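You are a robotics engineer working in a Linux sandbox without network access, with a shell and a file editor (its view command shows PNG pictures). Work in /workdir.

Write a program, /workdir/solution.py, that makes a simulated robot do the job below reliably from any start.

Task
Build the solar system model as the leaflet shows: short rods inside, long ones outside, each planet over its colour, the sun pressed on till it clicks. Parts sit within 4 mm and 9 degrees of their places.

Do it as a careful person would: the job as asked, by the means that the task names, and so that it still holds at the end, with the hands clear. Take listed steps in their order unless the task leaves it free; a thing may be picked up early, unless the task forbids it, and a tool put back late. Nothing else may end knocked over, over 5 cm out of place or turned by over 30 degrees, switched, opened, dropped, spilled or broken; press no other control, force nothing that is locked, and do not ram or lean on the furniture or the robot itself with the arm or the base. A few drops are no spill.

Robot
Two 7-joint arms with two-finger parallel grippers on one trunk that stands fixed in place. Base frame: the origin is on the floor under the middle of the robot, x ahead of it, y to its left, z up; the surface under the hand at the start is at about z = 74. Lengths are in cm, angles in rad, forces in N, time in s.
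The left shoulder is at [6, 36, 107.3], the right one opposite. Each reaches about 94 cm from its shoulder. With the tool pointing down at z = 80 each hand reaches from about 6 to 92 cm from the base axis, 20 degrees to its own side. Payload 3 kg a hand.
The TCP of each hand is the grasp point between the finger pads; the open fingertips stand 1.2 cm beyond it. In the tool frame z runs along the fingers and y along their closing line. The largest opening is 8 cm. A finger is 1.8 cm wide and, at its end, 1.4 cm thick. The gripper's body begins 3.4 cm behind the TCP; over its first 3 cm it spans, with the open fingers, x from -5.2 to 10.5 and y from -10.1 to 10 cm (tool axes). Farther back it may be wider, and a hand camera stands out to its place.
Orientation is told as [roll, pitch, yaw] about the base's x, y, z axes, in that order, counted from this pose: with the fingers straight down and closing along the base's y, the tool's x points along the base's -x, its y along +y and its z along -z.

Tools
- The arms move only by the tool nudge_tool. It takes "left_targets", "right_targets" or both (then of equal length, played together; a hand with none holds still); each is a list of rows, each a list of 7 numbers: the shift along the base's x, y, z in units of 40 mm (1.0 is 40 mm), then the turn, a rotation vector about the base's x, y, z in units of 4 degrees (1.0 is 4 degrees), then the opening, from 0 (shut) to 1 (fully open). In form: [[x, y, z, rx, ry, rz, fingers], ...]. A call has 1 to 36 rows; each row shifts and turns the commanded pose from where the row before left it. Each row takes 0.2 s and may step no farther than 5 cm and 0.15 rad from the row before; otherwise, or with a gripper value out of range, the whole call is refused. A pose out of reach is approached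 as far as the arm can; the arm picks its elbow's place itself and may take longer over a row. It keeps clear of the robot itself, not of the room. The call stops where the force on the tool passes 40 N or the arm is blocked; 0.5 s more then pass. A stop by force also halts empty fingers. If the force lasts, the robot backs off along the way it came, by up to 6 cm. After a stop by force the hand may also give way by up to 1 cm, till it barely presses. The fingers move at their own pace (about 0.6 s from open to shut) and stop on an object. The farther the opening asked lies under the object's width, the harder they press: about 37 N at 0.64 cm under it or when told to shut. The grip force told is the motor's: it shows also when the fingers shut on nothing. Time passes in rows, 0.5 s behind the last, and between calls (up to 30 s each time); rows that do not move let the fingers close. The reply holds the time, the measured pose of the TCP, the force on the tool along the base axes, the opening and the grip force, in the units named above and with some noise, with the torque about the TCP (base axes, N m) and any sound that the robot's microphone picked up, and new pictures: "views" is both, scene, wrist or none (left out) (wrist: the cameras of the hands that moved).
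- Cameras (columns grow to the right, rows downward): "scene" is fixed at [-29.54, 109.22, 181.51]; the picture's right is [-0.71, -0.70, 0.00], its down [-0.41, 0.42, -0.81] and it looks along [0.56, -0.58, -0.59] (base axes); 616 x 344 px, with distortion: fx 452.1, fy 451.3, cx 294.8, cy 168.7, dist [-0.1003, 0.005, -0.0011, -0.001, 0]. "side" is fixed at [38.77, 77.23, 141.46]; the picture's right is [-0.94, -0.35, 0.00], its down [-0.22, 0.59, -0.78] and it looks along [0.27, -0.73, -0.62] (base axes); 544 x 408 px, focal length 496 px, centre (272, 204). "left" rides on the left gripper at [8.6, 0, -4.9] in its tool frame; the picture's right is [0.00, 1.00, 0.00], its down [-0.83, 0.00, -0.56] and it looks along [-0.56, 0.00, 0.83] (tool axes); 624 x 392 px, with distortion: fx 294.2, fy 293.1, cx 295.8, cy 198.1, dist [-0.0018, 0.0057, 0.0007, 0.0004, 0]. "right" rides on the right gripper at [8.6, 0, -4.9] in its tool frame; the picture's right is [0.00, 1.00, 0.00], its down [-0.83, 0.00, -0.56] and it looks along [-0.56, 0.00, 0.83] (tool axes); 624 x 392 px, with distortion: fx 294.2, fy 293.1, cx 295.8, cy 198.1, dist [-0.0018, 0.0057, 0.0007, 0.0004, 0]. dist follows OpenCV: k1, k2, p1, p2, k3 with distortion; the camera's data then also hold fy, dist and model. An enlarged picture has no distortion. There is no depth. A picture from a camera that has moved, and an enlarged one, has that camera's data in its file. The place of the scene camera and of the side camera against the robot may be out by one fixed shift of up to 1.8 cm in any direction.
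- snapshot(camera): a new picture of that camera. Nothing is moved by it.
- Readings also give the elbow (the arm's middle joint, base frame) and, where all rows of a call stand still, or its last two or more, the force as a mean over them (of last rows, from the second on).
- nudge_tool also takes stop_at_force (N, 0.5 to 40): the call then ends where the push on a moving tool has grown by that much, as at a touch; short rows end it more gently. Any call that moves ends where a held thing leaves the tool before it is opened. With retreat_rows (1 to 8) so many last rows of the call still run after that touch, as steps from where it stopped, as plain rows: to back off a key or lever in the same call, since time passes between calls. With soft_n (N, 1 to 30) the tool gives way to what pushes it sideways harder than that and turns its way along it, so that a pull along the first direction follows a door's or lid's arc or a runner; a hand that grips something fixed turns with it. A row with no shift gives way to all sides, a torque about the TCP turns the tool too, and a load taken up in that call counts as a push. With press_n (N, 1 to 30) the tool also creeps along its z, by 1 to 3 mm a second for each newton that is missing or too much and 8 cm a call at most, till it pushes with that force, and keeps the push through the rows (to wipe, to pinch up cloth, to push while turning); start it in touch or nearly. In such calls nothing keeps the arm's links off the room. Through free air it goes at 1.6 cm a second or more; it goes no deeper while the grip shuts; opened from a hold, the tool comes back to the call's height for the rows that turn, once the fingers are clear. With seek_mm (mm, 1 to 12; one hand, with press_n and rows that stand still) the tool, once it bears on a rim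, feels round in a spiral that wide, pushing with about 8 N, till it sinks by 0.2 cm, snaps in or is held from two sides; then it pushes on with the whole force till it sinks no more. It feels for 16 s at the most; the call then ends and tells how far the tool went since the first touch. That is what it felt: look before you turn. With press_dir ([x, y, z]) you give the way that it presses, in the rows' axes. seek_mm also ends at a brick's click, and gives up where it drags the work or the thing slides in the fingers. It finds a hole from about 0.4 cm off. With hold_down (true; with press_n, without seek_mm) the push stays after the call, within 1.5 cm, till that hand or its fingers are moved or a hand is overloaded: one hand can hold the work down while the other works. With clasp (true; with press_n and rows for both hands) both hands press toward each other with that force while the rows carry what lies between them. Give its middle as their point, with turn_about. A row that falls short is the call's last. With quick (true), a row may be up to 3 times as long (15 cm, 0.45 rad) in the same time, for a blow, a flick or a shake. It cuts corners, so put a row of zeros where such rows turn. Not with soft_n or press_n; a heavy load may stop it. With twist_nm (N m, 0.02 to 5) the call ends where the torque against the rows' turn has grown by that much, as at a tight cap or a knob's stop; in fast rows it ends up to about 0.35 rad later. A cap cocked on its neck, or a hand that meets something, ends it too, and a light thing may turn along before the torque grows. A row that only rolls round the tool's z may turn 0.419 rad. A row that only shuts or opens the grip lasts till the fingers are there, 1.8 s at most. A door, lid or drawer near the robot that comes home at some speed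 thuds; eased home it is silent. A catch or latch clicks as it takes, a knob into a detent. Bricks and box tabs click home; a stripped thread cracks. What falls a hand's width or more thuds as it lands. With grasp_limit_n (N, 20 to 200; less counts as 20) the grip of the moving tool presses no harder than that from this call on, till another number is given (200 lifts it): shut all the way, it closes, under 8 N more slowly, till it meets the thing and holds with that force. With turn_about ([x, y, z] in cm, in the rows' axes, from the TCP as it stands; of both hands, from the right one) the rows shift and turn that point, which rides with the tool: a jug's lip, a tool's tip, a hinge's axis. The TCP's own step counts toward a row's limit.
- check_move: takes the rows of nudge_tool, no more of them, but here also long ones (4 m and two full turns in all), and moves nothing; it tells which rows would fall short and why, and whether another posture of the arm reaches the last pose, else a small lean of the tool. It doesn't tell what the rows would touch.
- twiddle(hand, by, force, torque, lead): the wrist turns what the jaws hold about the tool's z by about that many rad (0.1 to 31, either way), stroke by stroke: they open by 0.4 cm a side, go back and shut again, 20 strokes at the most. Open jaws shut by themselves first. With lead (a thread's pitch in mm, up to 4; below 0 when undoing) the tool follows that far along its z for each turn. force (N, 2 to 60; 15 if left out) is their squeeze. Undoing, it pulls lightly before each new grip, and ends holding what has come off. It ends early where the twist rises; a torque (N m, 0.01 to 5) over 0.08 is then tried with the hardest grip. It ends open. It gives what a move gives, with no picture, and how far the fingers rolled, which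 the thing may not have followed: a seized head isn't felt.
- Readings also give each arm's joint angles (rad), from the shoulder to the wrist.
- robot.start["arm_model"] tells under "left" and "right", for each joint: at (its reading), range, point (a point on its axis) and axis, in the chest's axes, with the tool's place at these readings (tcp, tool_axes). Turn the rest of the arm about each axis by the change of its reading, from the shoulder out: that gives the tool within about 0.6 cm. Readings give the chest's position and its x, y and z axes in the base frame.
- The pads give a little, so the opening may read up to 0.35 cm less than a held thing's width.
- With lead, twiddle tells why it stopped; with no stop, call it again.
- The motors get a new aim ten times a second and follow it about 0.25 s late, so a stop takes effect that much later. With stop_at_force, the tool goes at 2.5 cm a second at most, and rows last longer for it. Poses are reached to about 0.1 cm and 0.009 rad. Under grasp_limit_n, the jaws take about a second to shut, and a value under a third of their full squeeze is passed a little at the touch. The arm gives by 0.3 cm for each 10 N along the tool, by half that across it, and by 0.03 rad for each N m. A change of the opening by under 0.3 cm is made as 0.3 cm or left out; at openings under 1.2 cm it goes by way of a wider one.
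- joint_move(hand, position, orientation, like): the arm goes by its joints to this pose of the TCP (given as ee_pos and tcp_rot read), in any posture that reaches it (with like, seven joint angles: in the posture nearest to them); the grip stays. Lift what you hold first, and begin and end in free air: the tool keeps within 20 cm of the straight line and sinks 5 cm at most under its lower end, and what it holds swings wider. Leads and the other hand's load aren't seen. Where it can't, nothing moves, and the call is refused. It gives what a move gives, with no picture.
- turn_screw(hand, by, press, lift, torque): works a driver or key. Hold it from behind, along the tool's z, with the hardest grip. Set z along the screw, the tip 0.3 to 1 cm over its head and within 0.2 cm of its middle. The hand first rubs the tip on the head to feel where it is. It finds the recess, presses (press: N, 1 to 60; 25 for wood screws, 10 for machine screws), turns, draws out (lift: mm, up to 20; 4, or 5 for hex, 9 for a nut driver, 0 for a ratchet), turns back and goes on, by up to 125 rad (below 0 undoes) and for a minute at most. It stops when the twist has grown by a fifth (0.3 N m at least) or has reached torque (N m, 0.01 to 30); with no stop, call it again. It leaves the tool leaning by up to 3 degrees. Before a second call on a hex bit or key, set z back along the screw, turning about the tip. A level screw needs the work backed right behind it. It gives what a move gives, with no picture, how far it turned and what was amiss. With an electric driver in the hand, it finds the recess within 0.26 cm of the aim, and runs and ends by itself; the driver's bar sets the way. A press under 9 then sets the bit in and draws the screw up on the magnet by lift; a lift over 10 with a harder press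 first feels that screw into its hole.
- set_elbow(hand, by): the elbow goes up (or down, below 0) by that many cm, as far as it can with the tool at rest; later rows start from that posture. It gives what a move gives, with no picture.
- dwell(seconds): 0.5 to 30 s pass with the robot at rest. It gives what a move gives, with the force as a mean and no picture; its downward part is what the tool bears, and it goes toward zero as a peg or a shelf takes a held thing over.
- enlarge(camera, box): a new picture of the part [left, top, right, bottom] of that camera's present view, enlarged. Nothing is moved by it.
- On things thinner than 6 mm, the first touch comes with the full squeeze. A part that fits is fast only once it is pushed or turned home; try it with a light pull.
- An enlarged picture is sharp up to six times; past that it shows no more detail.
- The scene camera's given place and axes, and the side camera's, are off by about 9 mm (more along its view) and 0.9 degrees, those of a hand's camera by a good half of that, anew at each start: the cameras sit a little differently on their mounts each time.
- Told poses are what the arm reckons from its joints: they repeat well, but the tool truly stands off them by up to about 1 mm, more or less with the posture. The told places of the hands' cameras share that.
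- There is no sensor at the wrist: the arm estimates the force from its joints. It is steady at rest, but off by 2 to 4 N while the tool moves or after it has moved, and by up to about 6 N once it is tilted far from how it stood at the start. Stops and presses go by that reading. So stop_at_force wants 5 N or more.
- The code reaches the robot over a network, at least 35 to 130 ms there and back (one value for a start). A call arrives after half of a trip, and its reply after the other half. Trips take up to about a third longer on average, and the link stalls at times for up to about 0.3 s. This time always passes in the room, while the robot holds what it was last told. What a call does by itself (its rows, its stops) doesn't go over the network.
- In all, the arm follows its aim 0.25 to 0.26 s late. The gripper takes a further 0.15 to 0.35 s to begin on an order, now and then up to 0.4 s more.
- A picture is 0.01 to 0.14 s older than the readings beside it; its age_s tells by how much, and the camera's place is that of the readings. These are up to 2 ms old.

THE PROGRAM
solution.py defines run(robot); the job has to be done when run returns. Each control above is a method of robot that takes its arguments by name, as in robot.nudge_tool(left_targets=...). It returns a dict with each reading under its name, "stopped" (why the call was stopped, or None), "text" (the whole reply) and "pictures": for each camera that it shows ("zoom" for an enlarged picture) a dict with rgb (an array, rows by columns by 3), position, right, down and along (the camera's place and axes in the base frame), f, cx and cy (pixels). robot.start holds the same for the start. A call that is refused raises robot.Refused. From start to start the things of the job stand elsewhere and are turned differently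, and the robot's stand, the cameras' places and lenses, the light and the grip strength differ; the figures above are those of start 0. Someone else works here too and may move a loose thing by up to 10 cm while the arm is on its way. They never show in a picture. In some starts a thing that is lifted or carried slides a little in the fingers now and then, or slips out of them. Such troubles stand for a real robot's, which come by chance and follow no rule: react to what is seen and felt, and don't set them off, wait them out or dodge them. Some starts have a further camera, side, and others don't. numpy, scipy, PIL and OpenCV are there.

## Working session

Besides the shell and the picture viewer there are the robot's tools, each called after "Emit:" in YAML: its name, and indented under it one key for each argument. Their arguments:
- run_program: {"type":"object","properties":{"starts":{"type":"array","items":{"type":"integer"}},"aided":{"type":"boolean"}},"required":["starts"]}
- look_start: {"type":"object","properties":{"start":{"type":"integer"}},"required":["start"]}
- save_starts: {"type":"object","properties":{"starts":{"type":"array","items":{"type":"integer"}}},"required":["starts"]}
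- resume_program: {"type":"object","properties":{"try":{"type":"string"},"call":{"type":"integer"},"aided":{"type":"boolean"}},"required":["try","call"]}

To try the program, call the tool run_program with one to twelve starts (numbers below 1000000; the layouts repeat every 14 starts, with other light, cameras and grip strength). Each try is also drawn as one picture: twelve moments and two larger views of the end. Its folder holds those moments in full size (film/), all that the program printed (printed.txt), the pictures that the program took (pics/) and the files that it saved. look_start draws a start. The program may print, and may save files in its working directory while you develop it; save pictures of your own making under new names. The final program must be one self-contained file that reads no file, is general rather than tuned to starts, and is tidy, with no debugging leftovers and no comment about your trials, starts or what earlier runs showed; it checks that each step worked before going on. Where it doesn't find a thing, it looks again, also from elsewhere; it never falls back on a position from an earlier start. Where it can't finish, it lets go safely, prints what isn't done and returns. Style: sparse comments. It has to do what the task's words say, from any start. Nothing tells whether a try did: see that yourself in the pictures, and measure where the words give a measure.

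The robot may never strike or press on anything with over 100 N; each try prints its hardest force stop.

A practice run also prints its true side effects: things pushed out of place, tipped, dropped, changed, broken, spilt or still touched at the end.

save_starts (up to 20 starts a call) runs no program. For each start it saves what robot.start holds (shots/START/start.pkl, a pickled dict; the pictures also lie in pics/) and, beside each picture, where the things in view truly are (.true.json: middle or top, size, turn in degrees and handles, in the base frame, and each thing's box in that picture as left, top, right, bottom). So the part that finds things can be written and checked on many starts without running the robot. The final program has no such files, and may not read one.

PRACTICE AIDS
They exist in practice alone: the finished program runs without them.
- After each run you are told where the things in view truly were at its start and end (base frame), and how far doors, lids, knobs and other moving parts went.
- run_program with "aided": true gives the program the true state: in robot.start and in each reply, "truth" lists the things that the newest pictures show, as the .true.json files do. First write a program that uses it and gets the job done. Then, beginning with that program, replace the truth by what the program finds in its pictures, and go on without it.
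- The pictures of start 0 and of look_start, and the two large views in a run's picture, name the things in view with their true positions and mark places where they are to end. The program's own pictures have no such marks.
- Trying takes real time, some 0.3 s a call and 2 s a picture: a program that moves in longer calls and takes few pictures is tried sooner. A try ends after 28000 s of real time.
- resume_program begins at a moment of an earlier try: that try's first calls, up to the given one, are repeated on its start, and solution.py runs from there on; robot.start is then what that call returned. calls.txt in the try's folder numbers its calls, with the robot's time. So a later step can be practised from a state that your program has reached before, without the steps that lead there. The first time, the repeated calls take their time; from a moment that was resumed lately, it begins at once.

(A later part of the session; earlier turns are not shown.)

Emit:
run_program:
  starts: [87,88,89,90,91,92,93,94,95,96,97,98]

```text
start 87: the program ran to its end; ended at 920 s after 506 calls; force stops 0; side effects: none; picture: runs/038_start87/film.png
truly, at the start (base frame, cm): model base middle [78.5, 1.0, 79.2], turned -90.0 degrees; short rod middle [68.5, 39.5, 77.3], turned -90.0 degrees; grey planet middle [62.8, 20.5, 75.6], turned 14.0 degrees; short rod middle [68.5, 33.7, 77.3], turned -90.0 degrees; yellow planet middle [82.4, 20.8, 75.9], turned 32.0 degrees; short rod middle [68.5, 27.9, 77.3], turned -90.0 degrees; blue and green planet middle [73.6, 28.9, 76.1], turned -114.0 degrees; short rod middle [68.5, 22.1, 77.3], turned -90.0 degrees; red planet middle [84.2, 32.4, 75.7], turned 100.0 degrees; long rod middle [68.5,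 -19.5, 79.1], turned -90.0 degrees; striped brown planet middle [79.6, -18.8, 77.1], turned -84.0 degrees; long rod middle [68.5, -25.3, 79.1], turned -90.0 degrees; ringed planet middle [85.6, -43.4, 75.9], turned -113.0 degrees; long rod middle [68.5, -31.1, 79.1], turned -90.0 degrees; teal planet middle [86.3, -25.4, 76.4], turned -67.0 degrees; long rod middle [68.5, -36.9, 79.1], turned -90.0 degrees
truly, at the end (base frame, cm): model base middle [78.5, 1.0, 79.2], turned -90.0 degrees; short rod middle [73.3, 1.0, 79.1], turned -157.0 degrees; grey planet middle [73.3, 1.0, 81.6], turned 17.0 degrees; short rod middle [77.8, 8.6, 79.1], turned -15.0 degrees; yellow planet middle [83.2, -3.3, 81.6], turned 145.0 degrees; short rod middle [73.1, -6.0, 79.1], turned -115.0 degrees; blue and green planet middle [77.8, 8.6, 81.6], turned -69.0 degrees; short rod middle [83.2, -3.3, 79.1], turned -29.0 degrees; red planet middle [73.1, -6.0, 81.6], turned 100.0 degrees; long rod middle [84.8, 13.2, 80.9], turned -48.0 degrees; striped brown planet middle [88.4, 2.8, 85.9], turned -99.0 degrees; long rod middle [88.4, 2.8, 80.9], turned -83.0 degrees; ringed planet middle [69.0, 7.1, 85.3], turned -68.0 degrees; long rod middle [81.8, -11.1, 80.9], turned -45.0 degrees; teal planet middle [81.8, -11.0, 85.2], turned -37.0 degrees; long rod middle [68.9, 7.1, 80.9], turned -67.0 degrees
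cpu 57 done 17

start 88: the program ran to its end; ended at 1346 s after 726 calls; force stops 0; side effects: none; picture: runs/038_start88/film.png
truly, at the start (base frame, cm): model base middle [78.5, 11.0, 79.2], turned -90.0 degrees; short rod middle [68.5, 49.5, 77.3], turned -90.0 degrees; grey planet middle [85.7, 48.3, 75.6], turned -149.0 degrees; short rod middle [68.5, 43.7, 77.3], turned -90.0 degrees; yellow planet middle [72.8, 44.8, 75.9], turned 65.0 degrees; short rod middle [68.5, 37.9, 77.3], turned -90.0 degrees; blue and green planet middle [59.4, 44.2, 75.5], turned 54.0 degrees; short rod middle [68.5, 32.1, 77.3], turned -90.0 degrees; red planet middle [78.7, 47.1, 75.7], turned 76.0 degrees; long rod middle [68.5, -9.5, 79.1], turned -90.0 degrees; striped brown planet middle [59.1, -23.4, 76.5], turned -63.0 degrees; long rod middle [68.5, -15.3, 79.1], turned -90.0 degrees; ringed planet middle [74.3, -32.9, 75.9], turned -147.0 degrees; long rod middle [68.5, -21.1, 79.1], turned -90.0 degrees; teal planet middle [84.7, -8.1, 76.4], turned -45.0 degrees; long rod middle [68.5, -26.9, 79.1], turned -90.0 degrees
truly, at the end (base frame, cm): model base middle [78.5, 11.0, 79.2], turned -90.0 degrees; short rod middle [73.3, 11.0, 79.1], turned -13.0 degrees; grey planet middle [84.9, 23.1, 78.9], turned -157.0 degrees; short rod middle [77.9, 18.6, 79.1], turned -31.0 degrees; yellow planet middle [83.3, 6.7, 81.6], turned 6.0 degrees; short rod middle [73.1, 4.0, 79.1], turned -98.0 degrees; blue and green planet middle [77.9, 18.6, 81.6], turned 90.0 degrees; short rod middle [83.2, 6.6, 79.1], turned -42.0 degrees; red planet middle [73.1, 4.0, 81.6], turned 92.0 degrees; long rod middle [88.5, 12.8, 80.9], turned 23.0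 degrees; striped brown planet middle [88.6, 12.8, 85.9], turned -63.0 degrees; long rod middle [81.8, -1.1, 80.9], turned -89.0 degrees; ringed planet middle [69.0, 17.1, 85.3], turned 161.0 degrees; long rod middle [69.0, 17.1, 80.9], turned -31.0 degrees; teal planet middle [81.8, -1.1, 85.2], turned -45.0 degrees; long rod middle [68.5, -26.9, 79.1], turned -90.0 degrees
cpu 178 done 14

start 89: the program ran to its end; ended at 1024 s after 585 calls; force stops 0; side effects: none; picture: runs/038_start89/film.png
truly, at the start (base frame, cm): model base middle [78.5, 1.0, 79.2], turned -90.0 degrees; short rod middle [68.5, 39.5, 77.3], turned -90.0 degrees; grey planet middle [57.9, 30.7, 75.0], turned 91.0 degrees; short rod middle [68.5, 33.7, 77.3], turned -90.0 degrees; yellow planet middle [56.6, 23.4, 75.3], turned -143.0 degrees; short rod middle [68.5, 27.9, 77.3], turned -90.0 degrees; blue and green planet middle [63.5, 20.4, 76.1], turned 101.0 degrees; short rod middle [68.5, 22.1, 77.3], turned -90.0 degrees; red planet middle [74.6, 36.4, 75.7], turned 11.0 degrees; long rod middle [68.5, -19.5, 79.1], turned -90.0 degrees; striped brown planet middle [55.0, -27.7, 76.5], turned -108.0 degrees; long rod middle [68.5, -25.3, 79.1], turned -90.0 degrees; ringed planet middle [83.8, -46.6, 75.9], turned -14.0 degrees; long rod middle [68.5, -31.1, 79.1], turned -90.0 degrees; teal planet middle [85.5, -20.0, 76.4], turned -90.0 degrees; long rod middle [68.5, -36.9, 79.1], turned -90.0 degrees
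truly, at the end (base frame, cm): model base middle [78.5, 1.0, 79.2], turned -90.0 degrees; short rod middle [73.3, 1.1, 79.1], turned -150.0 degrees; grey planet middle [73.3, 1.1, 81.6], turned 63.0 degrees; yellow planet middle [83.2, -3.3, 81.6], turned -61.0 degrees; blue and green planet middle [77.9, 8.6, 81.6], turned 124.0 degrees; short rod middle [83.2, -3.3, 79.1], turned -30.0 degrees; red planet middle [73.2, -6.0, 81.6], turned -2.0 degrees; long rod middle [84.8, 13.2, 80.9], turned -47.0 degrees; striped brown planet middle [88.6, 2.8, 85.9], turned 13.0 degrees; long rod middle [88.5, 2.8, 80.9], turned -82.0 degrees; ringed planet middle [69.0, 7.2, 85.3], turned 58.0 degrees; long rod middle [81.8, -11.0, 80.9], turned -46.0 degrees; teal planet middle [81.7, -11.0, 85.2], turned -67.0 degrees; long rod middle [69.0, 7.1, 80.9], turned -67.0 degrees; dark blue planet middle [84.9, 13.2, 85.1], turned 151.0 degrees; orange sun middle [78.5, 1.0, 84.7], turned 55.0 degrees
cpu 81 done 17

start 90: the program ran to its end; ended at 1040 s after 566 calls; force stops 0; side effects: none; picture: runs/038_start90/film.png
truly, at the start (base frame, cm): model base middle [78.5, -4.0, 79.2], turned -90.0 degrees; short rod middle [68.5, 34.5, 77.3], turned -90.0 degrees; grey planet middle [74.5, 33.2, 75.6], turned 84.0 degrees; short rod middle [68.5, 28.7, 77.3], turned -90.0 degrees; yellow planet middle [74.0, 25.5, 75.9], turned 34.0 degrees; short rod middle [68.5, 22.9, 77.3], turned -90.0 degrees; blue and green planet middle [58.4, 23.3, 75.5], turned 171.0 degrees; short rod middle [68.5, 17.1, 77.3], turned -90.0 degrees; red planet middle [83.8, 26.0, 75.7], turned 116.0 degrees; long rod middle [68.5, -24.5, 79.1], turned -90.0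 degrees; striped brown planet middle [54.3, -26.0, 76.5], turned -177.0 degrees; long rod middle [68.5, -30.3, 79.1], turned -90.0 degrees; ringed planet middle [79.2, -44.2, 76.5], turned 165.0 degrees; long rod middle [68.5, -36.1, 79.1], turned -90.0 degrees; teal planet middle [85.5, -25.0, 76.4], turned -90.0 degrees; long rod middle [68.5, -41.9, 79.1], turned -90.0 degrees
truly, at the end (base frame, cm): model base middle [78.5, -4.0, 79.2], turned -90.0 degrees; short rod middle [73.3, -3.9, 79.1], turned -150.0 degrees; grey planet middle [73.3, -4.0, 81.6], turned 51.0 degrees; short rod middle [77.9, 3.6, 79.1], turned -15.0 degrees; yellow planet middle [83.2, -8.3, 81.6], turned -40.0 degrees; short rod middle [73.1, -10.9, 79.1], turned -135.0 degrees; blue and green planet middle [77.9, 3.6, 81.6], turned -133.0 degrees; short rod middle [83.2, -8.3, 79.1], turned 20.0 degrees; red planet middle [73.2, -10.9, 81.6], turned 123.0 degrees; long rod middle [84.9, 8.2, 80.9], turned -113.0 degrees; striped brown planet middle [88.5, -2.2, 85.9], turned -36.0 degrees; long rod middle [88.5, -2.2, 80.9], turned 23.0 degrees; ringed planet middle [69.0, 2.1, 85.3], turned -179.0 degrees; long rod middle [81.7, -16.0, 80.9], turned -53.0 degrees; teal planet middle [81.7, -16.0, 85.2], turned -68.0 degrees; long rod middle [69.0, 2.1, 80.9], turned -67.0 degrees
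cpu 78 done 17

start 91: the program ran to its end; ended at 1763 s after 964 calls; force stops 0; side effects: none; picture: runs/038_start91/film.png
truly, at the start (base frame, cm): model base middle [78.5, 1.0, 79.2], turned -90.0 degrees; short rod middle [68.5, 39.5, 77.3], turned -90.0 degrees; grey planet middle [76.2, 34.5, 75.6], turned 51.0 degrees; short rod middle [68.5, 33.7, 77.3], turned -90.0 degrees; yellow planet middle [72.6, 19.2, 75.9], turned 70.0 degrees; short rod middle [68.5, 27.9, 77.3], turned -90.0 degrees; blue and green planet middle [81.9, 32.3, 76.1], turned -111.0 degrees; short rod middle [68.5, 22.1, 77.3], turned -90.0 degrees; red planet middle [58.3, 34.9, 75.1], turned 152.0 degrees; long rod middle [68.5, -19.5, 79.1], turned -90.0 degrees; striped brown planet middle [73.6, -19.2, 77.1], turned -157.0 degrees; long rod middle [68.5, -25.3, 79.1], turned -90.0 degrees; ringed planet middle [62.9, -39.3, 76.5], turned 150.0 degrees; long rod middle [68.5, -31.1, 79.1], turned -90.0 degrees; teal planet middle [85.5, -20.0, 76.4], turned -90.0 degrees; long rod middle [68.5, -36.9, 79.1], turned -90.0 degrees
truly, at the end (base frame, cm): model base middle [78.5, 1.0, 79.2], turned -90.0 degrees; grey planet middle [76.2, 34.5, 75.6], turned 51.0 degrees; yellow planet middle [83.2, -3.4, 81.6], turned -156.0 degrees; blue and green planet middle [77.8, 8.6, 81.6], turned -141.0 degrees; red planet middle [73.1, -6.0, 81.6], turned -85.0 degrees; long rod middle [84.8, 13.2, 80.9], turned -47.0 degrees; striped brown planet middle [88.4, 2.9, 85.9], turned -172.0 degrees; long rod middle [88.4, 2.8, 80.9], turned -82.0 degrees; ringed planet middle [69.0, 7.1, 85.3], turned 128.0 degrees; long rod middle [81.7, -11.1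, 80.9], turned -45.0 degrees; teal planet middle [81.8, -11.1, 85.2], turned -75.0 degrees; long rod middle [69.0, 7.1, 80.9], turned -76.0 degrees; dark blue planet middle [84.9, 13.2, 85.1], turned -83.0 degrees; orange sun middle [78.5, 1.0, 84.7], turned 36.0 degrees
cpu 161 done 15

start 92: the program ran to its end; ended at 1085 s after 627 calls; force stops 0; side effects: none; picture: runs/038_start92/film.png
truly, at the start (base frame, cm): model base middle [78.5, -4.0, 79.2], turned -90.0 degrees; short rod middle [68.5, 34.5, 77.3], turned -90.0 degrees; grey planet middle [59.5, 25.5, 75.0], turned -71.0 degrees; short rod middle [68.5, 28.7, 77.3], turned -90.0 degrees; yellow planet middle [76.1, 31.9, 75.9], turned -96.0 degrees; short rod middle [68.5, 22.9, 77.3], turned -90.0 degrees; blue and green planet middle [63.1, 31.5, 76.1], turned -85.0 degrees; short rod middle [68.5, 17.1, 77.3], turned -90.0 degrees; red planet middle [58.9, 15.5, 75.1], turned -163.0 degrees; long rod middle [68.5, -24.5, 79.1], turned -90.0 degrees; striped brown planet middle [77.0, -25.0, 77.1], turned -90.0 degrees; long rod middle [68.5, -30.3, 79.1], turned -90.0 degrees; ringed planet middle [72.3, -48.4, 75.9], turned 16.0 degrees; long rod middle [68.5, -36.1, 79.1], turned -90.0 degrees; teal planet middle [85.5, -25.0, 76.4], turned -90.0 degrees; long rod middle [68.5, -41.9, 79.1], turned -90.0 degrees
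truly, at the end (base frame, cm): model base middle [78.5, -4.0, 79.2], turned -90.0 degrees; short rod middle [73.3, -3.9, 79.1], turned -142.0 degrees; grey planet middle [73.3, -3.9, 81.6], turned -110.0 degrees; short rod middle [77.8, 3.6, 79.1], turned -15.0 degrees; yellow planet middle [83.3, -8.3, 81.6], turned -160.0 degrees; short rod middle [73.1, -10.9, 79.1], turned -150.0 degrees; blue and green planet middle [77.9, 3.6, 81.6], turned -18.0 degrees; short rod middle [83.2, -8.3, 79.1], turned -89.0 degrees; red planet middle [73.1, -10.9, 81.6], turned -162.0 degrees; long rod middle [84.8, 8.2, 80.9], turned -120.0 degrees; striped brown planet middle [88.5, -2.1, 85.9], turned -142.0 degrees; long rod middle [88.5, -2.2, 80.9], turned 22.0 degrees; ringed planet middle [69.0, 2.1, 85.3], turned 78.0 degrees; long rod middle [81.8, -16.0, 80.9], turned -55.0 degrees; teal planet middle [81.7, -16.0, 85.2], turned -68.0 degrees; long rod middle [69.0, 2.1, 80.9], turned -78.0 degrees
cpu 69 done 17

start 93: the program ran to its end; ended at 816 s after 464 calls; force stops 0; side effects: none; picture: runs/038_start93/film.png
truly, at the start (base frame, cm): model base middle [78.5, -9.0, 79.2], turned -90.0 degrees; short rod middle [68.5, 29.5, 77.3], turned -90.0 degrees; grey planet middle [63.7, 10.0, 75.6], turned -90.0 degrees; short rod middle [68.5, 23.7, 77.3], turned -90.0 degrees; yellow planet middle [64.4, 22.7, 75.9], turned 155.0 degrees; short rod middle [68.5, 17.9, 77.3], turned -90.0 degrees; blue and green planet middle [58.6, 19.1, 75.5], turned -172.0 degrees; short rod middle [68.5, 12.1, 77.3], turned -90.0 degrees; red planet middle [74.2, 19.8, 75.7], turned 28.0 degrees; long rod middle [68.5, -29.5, 79.1], turned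 -90.0 degrees; striped brown planet middle [76.4, -35.4, 77.1], turned -126.0 degrees; long rod middle [68.5, -35.3, 79.1], turned -90.0 degrees; ringed planet middle [59.5, -49.1, 75.9], turned 138.0 degrees; long rod middle [68.5, -41.1, 79.1], turned -90.0 degrees; teal planet middle [85.5, -30.0, 76.4], turned -90.0 degrees; long rod middle [68.5, -46.9, 79.1], turned -90.0 degrees
truly, at the end (base frame, cm): model base middle [78.5, -9.0, 79.2], turned -90.0 degrees; short rod middle [73.3, -9.0, 79.1], turned -160.0 degrees; grey planet middle [73.3, -9.0, 81.6], turned -90.0 degrees; short rod middle [77.8, -1.4, 79.1], turned 1.0 degrees; yellow planet middle [83.2, -13.3, 81.6], turned -107.0 degrees; short rod middle [73.1, -15.9, 79.1], turned -45.0 degrees; blue and green planet middle [77.8, -1.4, 81.6], turned 173.0 degrees; short rod middle [83.2, -13.3, 79.1], turned -99.0 degrees; red planet middle [73.1, -16.0, 81.6], turned -16.0 degrees; long rod middle [84.8, 3.2, 80.9], turned 7.0 degrees; striped brown planet middle [88.6, -7.2, 85.9], turned -66.0 degrees; long rod middle [88.5, -7.2, 80.9], turned -12.0 degrees; ringed planet middle [69.0, -2.9, 85.3], turned 138.0 degrees; long rod middle [81.8, -21.1, 80.9], turned -56.0 degrees; teal planet middle [81.8, -21.0, 85.2], turned -67.0 degrees; long rod middle [69.0, -2.9, 80.9], turned -75.0 degrees
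cpu 50 done 17

start 94: the program ran to its end; ended at 962 s after 521 calls; force stops 0; side effects: none; picture: runs/038_start94/film.png
truly, at the start (base frame, cm): model base middle [78.5, 11.0, 79.2], turned -90.0 degrees; short rod middle [68.5, 49.5, 77.3], turned -90.0 degrees; grey planet middle [59.3, 29.0, 75.0], turned 177.0 degrees; short rod middle [68.5, 43.7, 77.3], turned -90.0 degrees; yellow planet middle [57.4, 40.4, 75.3], turned 23.0 degrees; short rod middle [68.5, 37.9, 77.3], turned -90.0 degrees; blue and green planet middle [73.3, 42.6, 76.1], turned 179.0 degrees; short rod middle [68.5, 32.1, 77.3], turned -90.0 degrees; red planet middle [62.7, 41.6, 75.7], turned 173.0 degrees; long rod middle [68.5, -9.5, 79.1], turned -90.0 degrees; striped brown planet middle [62.9, -23.1, 77.1], turned -35.0 degrees; long rod middle [68.5, -15.3, 79.1], turned -90.0 degrees; ringed planet middle [76.6, -37.3, 75.9], turned 77.0 degrees; long rod middle [68.5, -21.1, 79.1], turned -90.0 degrees; teal planet middle [84.5, -12.0, 76.4], turned 87.0 degrees; long rod middle [68.5, -26.9, 79.1], turned -90.0 degrees
truly, at the end (base frame, cm): model base middle [78.5, 11.0, 79.2], turned -90.0 degrees; short rod middle [73.3, 11.0, 79.1], turned -158.0 degrees; grey planet middle [73.3, 11.0, 81.6], turned 177.0 degrees; short rod middle [77.8, 18.6, 79.1], turned -30.0 degrees; yellow planet middle [83.2, 6.7, 81.6], turned 105.0 degrees; short rod middle [73.2, 4.0, 79.1], turned -110.0 degrees; blue and green planet middle [77.8, 18.6, 81.6], turned -121.0 degrees; short rod middle [83.2, 6.7, 79.1], turned -41.0 degrees; red planet middle [73.2, 4.0, 81.6], turned -163.0 degrees; long rod middle [84.8, 23.2, 80.9], turned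 -65.0 degrees; striped brown planet middle [88.4, 12.8, 85.9], turned -36.0 degrees; long rod middle [88.4, 12.8, 80.9], turned -83.0 degrees; ringed planet middle [69.0, 17.1, 85.3], turned 107.0 degrees; long rod middle [81.7, -1.1, 80.9], turned -87.0 degrees; teal planet middle [81.7, -1.0, 85.2], turned 103.0 degrees; long rod middle [69.0, 17.1, 80.9], turned -49.0 degrees
cpu 68 done 17

start 95: the program ran to its end; ended at 1049 s after 587 calls; force stops 0; side effects: none; picture: runs/038_start95/film.png
truly, at the start (base frame, cm): model base middle [78.5, 11.0, 79.2], turned -90.0 degrees; short rod middle [68.5, 49.5, 77.3], turned -90.0 degrees; grey planet middle [58.9, 38.4, 75.0], turned -178.0 degrees; short rod middle [68.5, 43.7, 77.3], turned -90.0 degrees; yellow planet middle [58.3, 48.9, 75.3], turned -33.0 degrees; short rod middle [68.5, 37.9, 77.3], turned -90.0 degrees; blue and green planet middle [80.0, 35.7, 76.1], turned -168.0 degrees; short rod middle [68.5, 32.1, 77.3], turned -90.0 degrees; red planet middle [75.6, 47.6, 75.7], turned -71.0 degrees; long rod middle [68.5, -9.5, 79.1], turned -90.0 degrees; striped brown planet middle [77.1, -14.0, 77.1], turned -21.0 degrees; long rod middle [68.5, -15.3, 79.1], turned -90.0 degrees; ringed planet middle [79.9, -29.3, 76.5], turned -74.0 degrees; long rod middle [68.5, -21.1, 79.1], turned -90.0 degrees; teal planet middle [85.5, -10.0, 76.4], turned -90.0 degrees; long rod middle [68.5, -26.9, 79.1], turned -90.0 degrees
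truly, at the end (base frame, cm): model base middle [78.5, 11.0, 79.2], turned -90.0 degrees; grey planet middle [73.3, 11.1, 81.6], turned -70.0 degrees; yellow planet middle [83.2, 6.7, 81.6], turned 16.0 degrees; blue and green planet middle [77.9, 18.6, 81.6], turned -160.0 degrees; red planet middle [73.2, 4.0, 81.6], turned -48.0 degrees; long rod middle [84.9, 23.2, 80.9], turned -63.0 degrees; striped brown planet middle [88.6, 12.7, 85.9], turned -6.0 degrees; long rod middle [88.5, 12.8, 80.9], turned -93.0 degrees; ringed planet middle [69.0, 17.1, 85.3], turned -52.0 degrees; long rod middle [81.7, -1.0, 80.9], turned -38.0 degrees; teal planet middle [81.7, -1.1, 85.2], turned -83.0 degrees; long rod middle [69.0, 17.1, 80.9], turned -120.0 degrees; dark blue planet middle [84.9, 23.3, 85.1], turned 124.0 degrees; orange sun middle [78.5, 11.0, 84.7], turned -76.0 degrees
cpu 87 done 17

start 96: the program ran to its end; ended at 1065 s after 609 calls; force stops 0; side effects: none; picture: runs/038_start96/film.png
truly, at the start (base frame, cm): model base middle [78.5, -9.0, 79.2], turned -90.0 degrees; short rod middle [68.5, 29.5, 77.3], turned -90.0 degrees; grey planet middle [86.6, 27.8, 75.6], turned 111.0 degrees; short rod middle [68.5, 23.7, 77.3], turned -90.0 degrees; yellow planet middle [76.4, 19.0, 75.9], turned -6.0 degrees; short rod middle [68.5, 17.9, 77.3], turned -90.0 degrees; blue and green planet middle [77.0, 12.2, 76.1], turned -150.0 degrees; short rod middle [68.5, 12.1, 77.3], turned -90.0 degrees; red planet middle [58.6, 9.3, 75.1], turned -42.0 degrees; long rod middle [68.5, -29.5, 79.1], turned -90.0 degrees; striped brown planet middle [62.7, -32.6, 77.1], turned -174.0 degrees; long rod middle [68.5, -35.3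, 79.1], turned -90.0 degrees; ringed planet middle [85.2, -52.6, 75.9], turned -85.0 degrees; long rod middle [68.5, -41.1, 79.1], turned -90.0 degrees; teal planet middle [83.6, -29.0, 76.4], turned -26.0 degrees; long rod middle [68.5, -46.9, 79.1], turned -90.0 degrees
truly, at the end (base frame, cm): model base middle [78.5, -9.0, 79.2], turned -90.0 degrees; short rod middle [73.3, -9.0, 79.1], turned -158.0 degrees; grey planet middle [73.3, -9.0, 81.6], turned 128.0 degrees; short rod middle [77.8, -1.4, 79.1], turned -8.0 degrees; yellow planet middle [83.2, -13.2, 81.6], turned -55.0 degrees; short rod middle [73.2, -15.9, 79.1], turned -45.0 degrees; blue and green planet middle [77.8, -1.4, 81.6], turned 157.0 degrees; short rod middle [83.2, -13.3, 79.1], turned -101.0 degrees; red planet middle [73.1, -15.9, 81.6], turned -27.0 degrees; long rod middle [84.8, 3.2, 80.9], turned 0.0 degrees; striped brown planet middle [88.4, -7.2, 85.9], turned -16.0 degrees; long rod middle [88.4, -7.2, 80.9], turned -38.0 degrees; ringed planet middle [69.0, -2.9, 85.3], turned 4.0 degrees; long rod middle [81.7, -21.0, 80.9], turned -53.0 degrees; teal planet middle [81.7, -21.0, 85.2], turned -64.0 degrees; long rod middle [69.0, -2.9, 80.9], turned -74.0 degrees
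cpu 67 done 17

start 97: the program ran to its end; ended at 916 s after 506 calls; force stops 0; side effects: none; picture: runs/038_start97/film.png
truly, at the start (base frame, cm): model base middle [79.4, -10.5, 79.2], turned -90.0 degrees; short rod middle [69.4, 28.0, 77.3], turned -90.0 degrees; grey planet middle [86.5, 8.2, 75.6], turned -112.0 degrees; short rod middle [69.4, 22.2, 77.3], turned -90.0 degrees; yellow planet middle [73.3, 18.0, 75.9], turned 89.0 degrees; short rod middle [69.4, 16.4, 77.3], turned -90.0 degrees; blue and green planet middle [56.9, 6.9, 75.5], turned 43.0 degrees; short rod middle [69.4, 10.6, 77.3], turned -90.0 degrees; red planet middle [78.3, 21.8, 75.7], turned -99.0 degrees; long rod middle [69.4, -31.0, 79.1], turned -90.0 degrees; striped brown planet middle [75.2, -32.4, 77.1], turned 168.0 degrees; long rod middle [69.4, -36.8, 79.1], turned -90.0 degrees; ringed planet middle [60.7, -51.4, 76.0], turned -104.0 degrees; long rod middle [69.4, -42.6, 79.1], turned -90.0 degrees; teal planet middle [86.4, -31.5, 76.4], turned -90.0 degrees; long rod middle [69.4, -48.4, 79.1], turned -90.0 degrees
truly, at the end (base frame, cm): model base middle [79.4, -10.5, 79.2], turned -90.0 degrees; short rod middle [78.7, -2.9, 79.1], turned -75.0 degrees; grey planet middle [74.3, -10.5, 81.6], turned -58.0 degrees; short rod middle [74.2, -10.5, 79.1], turned -128.0 degrees; yellow planet middle [84.1, -14.8, 81.6], turned 134.0 degrees; short rod middle [74.1, -17.4, 79.1], turned -31.0 degrees; blue and green planet middle [78.8, -2.9, 81.6], turned 51.0 degrees; short rod middle [84.1, -14.8, 79.1], turned -98.0 degrees; red planet middle [74.1, -17.5, 81.6], turned -120.0 degrees; long rod middle [85.7, 1.7, 80.9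], turned 3.0 degrees; striped brown planet middle [89.2, -8.7, 85.9], turned 151.0 degrees; long rod middle [89.3, -8.7, 80.9], turned -50.0 degrees; ringed planet middle [69.9, -4.4, 85.3], turned 20.0 degrees; long rod middle [82.6, -22.6, 80.9], turned -60.0 degrees; teal planet middle [82.7, -22.6, 85.2], turned -67.0 degrees; long rod middle [69.9, -4.4, 80.9], turned -78.0 degrees
cpu 58 done 17

start 98: the program ran to its end; ended at 863 s after 489 calls; force stops 0; side effects: none; picture: runs/038_start98/film.png
truly, at the start (base frame, cm): model base middle [78.5, 6.0, 79.2], turned -90.0 degrees; short rod middle [68.5, 44.5, 77.3], turned -90.0 degrees; grey planet middle [85.5, 25.4, 75.6], turned -20.0 degrees; short rod middle [68.5, 38.7, 77.3], turned -90.0 degrees; yellow planet middle [72.8, 25.4, 75.9], turned 97.0 degrees; short rod middle [68.5, 32.9, 77.3], turned -90.0 degrees; blue and green planet middle [76.6, 42.5, 76.1], turned 91.0 degrees; short rod middle [68.5, 27.1, 77.3], turned -90.0 degrees; red planet middle [56.2, 35.1, 75.1], turned 43.0 degrees; long rod middle [68.5, -14.5, 79.1], turned -90.0 degrees; striped brown planet middle [59.3, -26.7, 76.5], turned -116.0 degrees; long rod middle [68.5, -20.3, 79.1], turned -90.0 degrees; ringed planet middle [84.3, -33.5, 76.5], turned 36.0 degrees; long rod middle [68.5, -26.1, 79.1], turned -90.0 degrees; teal planet middle [85.5, -15.0, 76.4], turned -90.0 degrees; long rod middle [68.5, -31.9, 79.1], turned -90.0 degrees
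truly, at the end (base frame, cm): model base middle [78.5, 6.0, 79.2], turned -90.0 degrees; short rod middle [73.3, 6.1, 79.1], turned -158.0 degrees; grey planet middle [73.3, 6.1, 81.6], turned -66.0 degrees; short rod middle [77.9, 13.6, 79.1], turned -30.0 degrees; yellow planet middle [83.3, 1.7, 81.6], turned 104.0 degrees; short rod middle [73.2, -0.9, 79.1], turned -128.0 degrees; blue and green planet middle [77.8, 13.6, 81.6], turned 98.0 degrees; short rod middle [83.2, 1.7, 79.1], turned -36.0 degrees; red planet middle [73.2, -0.9, 81.6], turned -50.0 degrees; long rod middle [84.9, 18.2, 80.9], turned -47.0 degrees; striped brown planet middle [88.4, 7.8, 85.9], turned -131.0 degrees; long rod middle [88.4, 7.8, 80.9], turned -82.0 degrees; ringed planet middle [69.0, 12.1, 85.3], turned 36.0 degrees; long rod middle [81.8, -6.0, 80.9], turned -46.0 degrees; teal planet middle [81.8, -6.0, 85.2], turned -75.0 degrees; long rod middle [69.0, 12.1, 80.9], turned -67.0 degrees
cpu 53 done 17
```

```bash
cd /workdir; cp -r src src_038; for s in $(seq 87 98); do echo "== $s"; grep -h "PRINT\|RESEAT\|CRASH\|UNWIND\|BLOCKER\|SEARCH" runs/038_start$s/log.txt | cut -c1-170; done
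```

```text
== 87
[764s #414] PRINT the fingers do not get down to Saturn; trying again
[920s #506] PRINT the model is built
== 88
[292s #179] PRINT Mercury is not where it was; trying again
[299s #185]   SEARCH Mercury [90.23, 42.59, 75.31] [0.0, 0.0, 1.0]
[313s #195] PRINT Mercury slipped from the fingers; trying again
[319s #201]   SEARCH Mercury [85.93, 41.94, 75.61] [0.29, 0.03, -0.96]
[342s #214] PRINT Mercury slipped from the fingers; trying again
[348s #220]   SEARCH Mercury [85.87, 41.79, 75.61] [0.42, -0.09, -0.91]
[390s #242]   BLOCKER of Mercury None
[390s #242] PRINT no hand gets at Mercury; trying again
[416s #247]   BLOCKER of Mercury None
[416s #247] PRINT no hand gets at Mercury; trying again
[427s #250]   BLOCKER of Mercury None
[427s #250] PRINT no hand gets at Mercury; trying again
[439s #253]   BLOCKER of Mercury None
[439s #253] PRINT no hand gets at Mercury; trying again
[451s #256]   BLOCKER of Mercury None
[451s #256] PRINT no hand gets at Mercury; trying again
[462s #259]   BLOCKER of Mercury None
[462s #259] PRINT no hand gets at Mercury; trying again
[633s #344] PRINT the left hand fell short; trying again
[718s #396] PRINT a long rod is not where it was; trying again
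[736s #407]   SEARCH a long rod [83.34, 30.21, 74.91] [1.0, -0.0, 0.0]
[736s #407]   BLOCKER of a long rod ('Mercury', '[84.86, 23.2, 78.76]')
[748s #410]   BLOCKER of Mercury None
[748s #410]   BLOCKER of a long rod ('Earth', '[77.85, 18.57, 81.41]')
[925s #488] PRINT the left hand fell short; trying again
[948s #501] PRINT the left hand fell short; trying again
[972s #514] PRINT the left hand fell short; trying again
[996s #527] PRINT the left hand fell short; trying again
[1020s #540] PRINT the left hand fell short; trying again
[1032s #547] PRINT the right hand fell short; trying again
[1041s #552] PRINT a long rod slipped from the fingers; trying again
[1079s #574]   SEARCH a long rod [69.37, 5.52, 80.81] [0.0, 0.0, 1.0]
[1346s #726] PRINT not done: Mercury, a long rod, Neptune
== 89
[96s #66] PRINT the sun slipped from the fingers; trying again
[102s #72]   SEARCH the sun [81.97, -30.67, 77.23] [0.0, 0.0, 1.0]
[826s #464] PRINT Saturn slipped from the fingers; trying again
[833s #470]   SEARCH Saturn [80.11, -25.41, 76.52] [0.53, 0.0, 0.85]
[1024s #585] PRINT the model is built
== 90
[145s #93] PRINT a short rod slipped from the fingers; trying again
[179s #107]   SEARCH a short rod [73.9, 7.52, 79.1] [0.0, 0.0, 1.0]
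[1040s #566] PRINT the model is built
== 91
[281s #162] PRINT a short rod slipped from the fingers; trying again
[410s #237]   SEARCH a short rod False [0.0, 1.0, 0.0]
[410s #237] PRINT a short rod is not in sight; trying again
[566s #308]   SEARCH a short rod False [-0.0, 1.0, 0.0]
[566s #308] PRINT a short rod is not in sight; trying again
[697s #374]   SEARCH a short rod [77.14, -36.61, 77.27] [0.0, 0.0, 1.0]
[717s #385] PRINT the fingers shut to 0.0 cm on a short rod; trying again
[730s #392] PRINT a short rod is not where it was; trying again
[841s #458]   SEARCH a short rod False [0.0, 0.0, 1.0]
[841s #458] PRINT a short rod is not in sight; trying again
[964s #515]   SEARCH a short rod False [-0.0, 1.0, 0.0]
[964s #515] PRINT a short rod is not in sight; trying again
[1091s #581]   SEARCH a short rod [76.87, -36.76, 77.27] [0.0, 0.0, 1.0]
[1095s #585] PRINT a short rod is not where it was; trying again
[1105s #591]   SEARCH a short rod [76.89, -36.78, 77.27] [0.0, 0.0, 1.0]
[1110s #595] PRINT a short rod is not where it was; trying again
[1120s #601]   SEARCH a short rod [76.83, -36.68, 77.27] [0.0, 0.0, 1.0]
[1610s #870]   RESEAT Jupiter
[1763s #964] PRINT not done: a short rod, Mercury
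== 92
[878s #493] PRINT Neptune is not where it was; trying again
[885s #499]   SEARCH Neptune [87.21, -40.09, 76.19] [0.94, -0.06, 0.35]
[1058s #597]   RESEAT Jupiter
[1074s #611]   RESEAT Jupiter
[1085s #627] PRINT the model is built
== 93
[816s #464] PRINT the model is built
== 94
[350s #195] PRINT Mercury has turned in the fingers; trying again
[962s #521] PRINT the model is built
== 95
[335s #195] PRINT a short rod slipped from the fingers; trying again
[346s #201]   SEARCH a short rod [72.54, 18.36, 79.03] [0.0, 0.0, 1.0]
[1049s #587] PRINT the model is built
== 96
[811s #440] PRINT Saturn slipped from the fingers; trying again
[817s #446]   SEARCH Saturn [85.62, -53.72, 75.91] [0.06, -0.49, 0.87]
[1053s #592]   RESEAT Jupiter
[1065s #609] PRINT the model is built
== 97
[916s #506] PRINT the model is built
== 98
[446s #252] PRINT Mars is not where it was; trying again
[463s #260]   SEARCH Mars [59.65, 43.56, 74.98] [0.0, 0.0, 1.0]
[863s #489] PRINT the model is built
```

```bash
cd /workdir; grep -n "" runs/038_start88/log.txt | awk -F'#' '{split($2,a,"]"); if (a[1]>=172 && a[1]<=262) print}' | cut -c1-190 | cut -d: -f2-
```

```text
[283s #172]     measure_rod [0.01, 0.04, 0.0] tilt 0.0 0.93
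[283s #172]   seated a short rod [0.0, 0.0, 0.0] 0 
[286s #175]     measure_ball Mercury [-0.03, 0.1, -0.0] 0.92
[286s #175]     axis_of None
[286s #176] PLAN Mercury [85.71, 48.28, 75.31] tilt 0 left rod 0 [73.34, 10.98, 81.81] 15/15 0/15 early 0.15 cost 15.2
[292s #179]     measure_ball Mercury [-1.06, -0.26, 0.08] 0.10
[292s #179] PRINT Mercury is not where it was; trying again
[296s #182]     loose_poses [(np.float64(0.72), '[90.34, 42.58, 75.36]', '[0.0, 0.0, 1.0]'), (np.float64(0.65), '[89.94, 42.98, 77.11]', '[0.0, 0.0, 1.0]')]
[299s #185]     measure_ball Mercury [-0.11, 0.01, 0.0] 0.94
[299s #185]     axis_of None
[299s #185]   SEARCH Mercury [90.23, 42.59, 75.31] [0.0, 0.0, 1.0]
[299s #186] PLAN Mercury [90.23, 42.59, 75.31] tilt 0 left rod 0 [73.34, 10.98, 81.81] 15/25 0/25 early 0.15 cost 13.8
[303s #189]     measure_ball Mercury [-0.01, -0.01, 0.0] 0.91
[303s #189]     axis_of None
[313s #195]     call left [90.08, 42.58, 77.88] [-1.7, 2.2, 2.1] 0.0 stopped in row 4 (left hand): the held thing left the tool; the commanded pose i
[313s #195] PRINT Mercury slipped from the fingers; trying again
[316s #198]     loose_poses [(np.float64(0.67), '[85.94, 41.98, 75.36]', '[0.0, 0.0, 1.0]'), (np.float64(0.52), '[86.14, 41.98, 77.11]', '[0.0, 0.0, 1.0]')]
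[319s #201]     measure_ball Mercury [-0.01, -0.04, 0.12] 0.93
[319s #201]     axis_of 163.3 vs 163.3
[319s #201]   SEARCH Mercury [85.93, 41.94, 75.61] [0.29, 0.03, -0.96]
[319s #202] PLAN Mercury [85.93, 41.94, 75.61] tilt 163 left socket 7 [84.86, 23.14, 77.81] 0/5 -75/65 early 0.00 cost 66.8
[329s #205]     measure_ball Mercury [-0.01, -0.02, 0.0] 0.86
[329s #205]     axis_of None
[340s #212]   took 2.01 [0.03, 0.0, 0.43] [0.2, -0.03, 0.98]
[342s #214]     call left [85.86, 41.88, 82.7] [-1.0, 0.9, 0.6] 0.0 stopped in row 4 (left hand): the held thing left the tool; the commanded pose i
[342s #214] PRINT Mercury slipped from the fingers; trying again
[346s #217]     loose_poses [(np.float64(0.65), '[85.94, 41.78, 75.36]', '[0.0, 0.0, 1.0]'), (np.float64(0.57), '[85.94, 41.78, 77.11]', '[0.0, 0.0, 1.0]')]
[348s #220]     measure_ball Mercury [-0.08, 0.01, 0.0] 0.94
[348s #220]     axis_of 154.9 vs 154.9
[348s #220]   SEARCH Mercury [85.87, 41.79, 75.61] [0.42, -0.09, -0.91]
[348s #221] PLAN Mercury [85.87, 41.79, 75.61] tilt 155 left socket 7 [84.86, 23.14, 77.81] -7/5 -75/65 early 0.00 cost 65.0
[358s #224]     measure_ball Mercury [-0.03, -0.04, 0.0] 0.86
[358s #224]     axis_of None
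[366s #229]   took 2.01 [-0.01, 0.0, 0.45] [0.34, 0.03, 0.94]
[379s #234]     measure_ball Mercury [-0.08, 0.02, -0.14] 0.60
[379s #234]     roll_of 6.8 0.39
[379s #234]     axis_of None
[379s #234]   held [-0.15, 0.07, 0.47] [0.34, 0.03, 0.94]
[379s #235]     fit_base [78.54, 10.94, 76.38, -0.0] 0.76
[379s #235]   sight [0.01, -0.06, 0.06]
[382s #237]     call left [84.85, 23.45, 79.34] [1.4, 1.0, 1.7] 2.01 
[390s #242]     measure_ball Mercury [0.05, 0.01, 0.0] 0.81
[390s #242]     axis_of None
[390s #242]   seated Mercury [0.05, 0.01, 0.0] 95 
[390s #242]   BLOCKER of Mercury None
[390s #242] PRINT no hand gets at Mercury; trying again
[416s #247]     measure_ball Mercury [-0.04, 0.02, 0.0] 0.91
[416s #247]     axis_of None
[416s #247]   BLOCKER of Mercury None
[416s #247] PRINT no hand gets at Mercury; trying again
[427s #250]     measure_ball Mercury [-0.02, 0.0, 0.0] 0.93
[427s #250]     axis_of None
[427s #250]   BLOCKER of Mercury None
[427s #250] PRINT no hand gets at Mercury; trying again
[439s #253]     measure_ball Mercury [0.01, -0.01, -0.0] 0.93
[439s #253]     axis_of None
[439s #253]   BLOCKER of Mercury None
[439s #253] PRINT no hand gets at Mercury; trying again
[451s #256]     measure_ball Mercury [-0.0, 0.04, -0.0] 0.93
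[451s #256]     axis_of None
[451s #256]   BLOCKER of Mercury None
[451s #256] PRINT no hand gets at Mercury; trying again
[462s #259]     measure_ball Mercury [0.0, -0.0, -0.0] 0.94
[462s #259]     axis_of None
[462s #259]   BLOCKER of Mercury None
[462s #259] PRINT no hand gets at Mercury; trying again
[476s #262]     measure_ball Venus [-0.12, 0.02, 0.0] 0.96
[476s #262]     axis_of None
```

```bash
cd /workdir; grep -n "" runs/038_start91/log.txt | awk -F'#' '{split($2,a,"]"); if (a[1]>=150 && a[1]<=200) print}' | cut -c1-230 | cut -d: -f2-; cat dv.py
```

```text
[258s #150]     measure_rod [-0.07, -0.1, 0.0] tilt 0.0 0.79
[258s #150]   seated a short rod [0.0, 0.0, 0.0] 0 
[258s #151] PLAN a short rod [68.59, 39.5, 77.27] tilt 0 left socket 0 [73.35, 0.98, 77.82] 68/20 0/20 early 0.15 cost 10.9
[270s #155]     measure_rod [-0.08, -0.02, 0.0] tilt 0.0 0.68
[279s #160]   took 0.68 [-0.69, -0.0, 2.15] [0.34, 0.0, -0.94]
[281s #162]     call left [69.62, 29.63, 85.61] [-2.0, -0.6, -0.3] 0.0 stopped in row 6 (left hand): the held thing left the tool; the commanded pose i
[281s #162] PRINT a short rod slipped from the fingers; trying again
[287s #165]     measure_holder [68.43, 27.82, 74.52] [-0.2, 0.0, 0.0] 0.95
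[287s #165]     standing_rod 0 [0.09, 0.07]
[290s #168]     loose_poses []
[294s #171]     loose_poses []
[297s #174]     loose_poses [(np.float64(0.39), '[63.15, 6.58, 74.92]', '[0.0, 1.0, 0.0]'), (np.float64(0.35), '[93.55, 7.58, 74.92]', '[0.17, 0.98, 0.0]')]
[301s #177]     measure_rod [1.06, -0.03, 0.0] tilt 6.7 0.20
[314s #182]     measure_rod [-1.04, -1.44, 0.0] tilt 3.5 0.18
[319s #185]     loose_poses [(np.float64(0.37), '[62.95, -3.62, 74.92]', '[0.3, 0.95, 0.0]'), (np.float64(0.36), '[63.15, 6.18, 74.92]', '[-0.04, 1.0, 0.0]')]
[330s #190]     measure_rod [0.91, -0.93, 0.0] tilt 8.6 0.21
[340s #195]     measure_rod [0.85, -0.27, 0.0] tilt 4.2 0.18
[345s #198]     loose_poses [(np.float64(0.37), '[93.95, -4.82, 74.92]', '[0.0, 1.0, 0.0]')]
import numpy as np, pickle, cv2
from scipy.spatial.transform import Rotation as Rot
from scipy.optimize import least_squares
from scipy.ndimage import map_coordinates, gaussian_filter
np.set_printoptions(precision=3,suppress=True,linewidth=150)
R0=np.diag([-1.,1,-1])
def rpy2R(r): return Rot.from_euler('xyz',r).as_matrix()@R0
def load(f): return pickle.load(open(f,'rb'))
def camRt(p):
    R=np.array([p['right'],p['down'],p['along']]).T; u,_,vt=np.linalg.svd(R); return u@vt,np.array(p['position'],float)
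def proj(p,X,d=None):
    R,t=camRt(p)
    if d is not None: t=t+R@d[:3]; R=R@Rot.from_rotvec(d[3:]).as_matrix()
    c=(np.asarray(X,float)-t)@R; x=c[...,0]/c[...,2]; y=c[...,1]/c[...,2]
    if 'dist' in p:
        k1,k2,p1,p2,k3=p['dist']; r=x*x+y*y; s=1+k1*r+k2*r*r+k3*r**3
        x,y=x*s+2*p1*x*y+p2*(r+2*x*x),y*s+p1*(r+2*y*y)+2*p2*x*y
    return np.stack([p['cx']+p['f']*x,p['cy']+p.get('fy',p['f'])*y],-1)
def samp(im,uv): 
    return cv2.remap(im,uv[...,0].astype('f4'),uv[...,1].astype('f4'),cv2.INTER_LINEAR)
def shots(f):
    import core
    D,T=load(f); out={}
    for h,S in D.items():
        out[h]=[]
        for d in S:
            s=core.Shot.__new__(core.Shot); s.__dict__.update(d); s.rgb=s.rgb.astype('f4'); s.grain=d.get('grain',1.); s.slopes=None; s.soft=cv2.GaussianBlur(s.rgb,(0,0),.8*s.grain); out[h].append(s)
    return out,T
def mont(ims,cols,f='/tmp/m.png'):
    h=max(i.shape[0] for i in ims);w=max(i.shape[1] for i in ims); W=np.zeros((h*((len(ims)+cols-1)//cols),w*cols,3),'u1')
    for k,i in enumerate(ims): W[h*(k//cols):h*(k//cols)+i.shape[0],w*(k%cols):w*(k%cols)+i.shape[1]]=np.clip(i if i.ndim==3 else i[...,None],0,255)
    cv2.imwrite(f,W[...,::-1])
class FakeRobot:
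    def __init__(s,start): s.start=start
def start_shots(n):
    import core,json
    d=load(f'/workdir/shots/{n}/start.pkl'); out={}
    for h in('left','right'):
        a=core.Arm(FakeRobot(d),h); a.lens=d['pictures'][h]; p,r=core.told_pose(a.lens); a.mount=(a.rot.T@(p-a.pos),a.rot.T@r)
        out[h]=(a,core.Shot(a,a.lens))
    T={}
    for c in d['pictures']:
        for t in json.load(open(f'/workdir/shots/{n}/pics/000_{c}.true.json'))['things']: T[(t['name'],tuple(t['centre']))]=t
    return out,list(T.values())
def draw(s,curves,box=None,k=3,col=(255,0,255)):
    r,c=s.rgb.shape[:2]; x0,y0,x1,y1=box or (0,0,c,r)
    im=cv2.resize(np.clip(s.rgb[y0:y1,x0:x1],0,255).astype('u1'),None,fx=k,fy=k,interpolation=cv2.INTER_CUBIC)
    for X in curves:
        for u in (s.project(np.reshape(X,(-1,3)))-[x0,y0]+.5)*k-.5:
            if 0<=u[0]<im.shape[1]-1 and 0<=u[1]<im.shape[0]-1: im[int(u[1]+.5),int(u[0]+.5)]=col
    return im
def logshots(run):
    import core,glob
    out=[]
    for side,d in load(glob.glob(f'/workdir/runs/{run}*/shots.pkl')[0]):
        s=core.Shot.__new__(core.Shot); s.__dict__.update(d); s.side=side; s.rgb=cv2.imdecode(s.rgb,1).astype('f4'); s.soft=cv2.GaussianBlur(s.rgb,(0,0),.8*s.grain); out.append(s)
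    return out
def show(run,ns,cols=3,k=.7):
    S=[s for s in logshots(run) if s.n in ns]
    ims=[cv2.resize(s.rgb,None,fx=k*624/s.rgb.shape[1],fy=k*624/s.rgb.shape[1],interpolation=cv2.INTER_AREA) for s in S]
    for s,i in zip(S,ims): cv2.putText(i,str(s.n),(3,14),0,.5,(255,0,255),1)
    mont(ims,cols)
if __name__=='__main__':
    import sys; show(sys.argv[1],[int(a) for a in sys.argv[2].split(',')],*[t(a) for t,a in zip((int,float),sys.argv[3:])])
```

```bash
cd /workdir; python3 dv.py 038_start91 165,168,171,174,185,198 3 0.8; grep -n "" runs/038_start91/log.txt | awk -F'#' '{split($2,a,"]"); if (a[1]>=200 && a[1]<=392) print}' | grep "loose_poses\|SEARCH" | cut -c1-200 | cut -d: -f2- | sed 's/np.float64//g' | head -30
```

```text
[366s #208]     loose_poses [((0.37), '[63.15, 7.58, 74.92]', '[0.04, 1.0, 0.0]')]
[374s #214]     loose_poses []
[378s #217]     loose_poses []
[386s #222]     loose_poses [((0.4), '[63.15, -5.22, 74.92]', '[0.0, 1.0, 0.0]'), ((0.39), '[70.15, -18.02, 77.27]', '[0.0, 0.0, 1.0]')]
[401s #231]     loose_poses [((0.36), '[63.55, -5.62, 74.92]', '[0.17, 0.98, 0.0]')]
[410s #237]     loose_poses []
[410s #237]   SEARCH a short rod False [0.0, 1.0, 0.0]
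[437s #248]     loose_poses []
[440s #251]     loose_poses []
[444s #254]     loose_poses []
[448s #257]     loose_poses [((0.37), '[62.95, 7.18, 74.92]', '[0.04, 1.0, 0.0]')]
[463s #265]     loose_poses [((0.46), '[93.75, -6.02, 74.92]', '[0.13, 0.99, 0.0]')]
[498s #278]     loose_poses []
[502s #281]     loose_poses [((0.4), '[63.15, 6.18, 74.92]', '[-0.04, 1.0, 0.0]')]
[513s #287]     loose_poses []
[527s #292]     loose_poses [((0.39), '[69.95, -20.82, 77.27]', '[0.0, 0.0, 1.0]')]
[537s #298]     loose_poses [((0.36), '[93.75, -6.02, 74.92]', '[0.04, 1.0, 0.0]')]
[566s #308]     loose_poses []
[566s #308]   SEARCH a short rod False [-0.0, 1.0, 0.0]
[591s #318]     loose_poses []
[602s #322]     loose_poses []
[606s #325]     loose_poses [((0.4), '[93.35, 8.78, 74.92]', '[-0.17, 0.98, 0.0]'), ((0.36), '[63.15, 6.38, 74.92]', '[0.0, 1.0, 0.0]')]
[618s #334]     loose_poses []
[638s #341]     loose_poses [((0.43), '[63.35, -5.62, 74.92]', '[0.17, 0.98, 0.0]'), ((0.38), '[63.55, 8.38, 74.92]', '[0.09, 1.0, 0.0]')]
[664s #354]     loose_poses []
[668s #357]     loose_poses []
[672s #360]     loose_poses []
[681s #365]     loose_poses [((0.35), '[63.15, -4.42, 74.92]', '[0.26, 0.97, 0.0]')]
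[691s #371]     loose_poses [((0.43), '[77.55, -36.42, 77.27]', '[0.0, 0.0, 1.0]')]
[697s #374]   SEARCH a short rod [77.14, -36.61, 77.27] [0.0, 0.0, 1.0]
```

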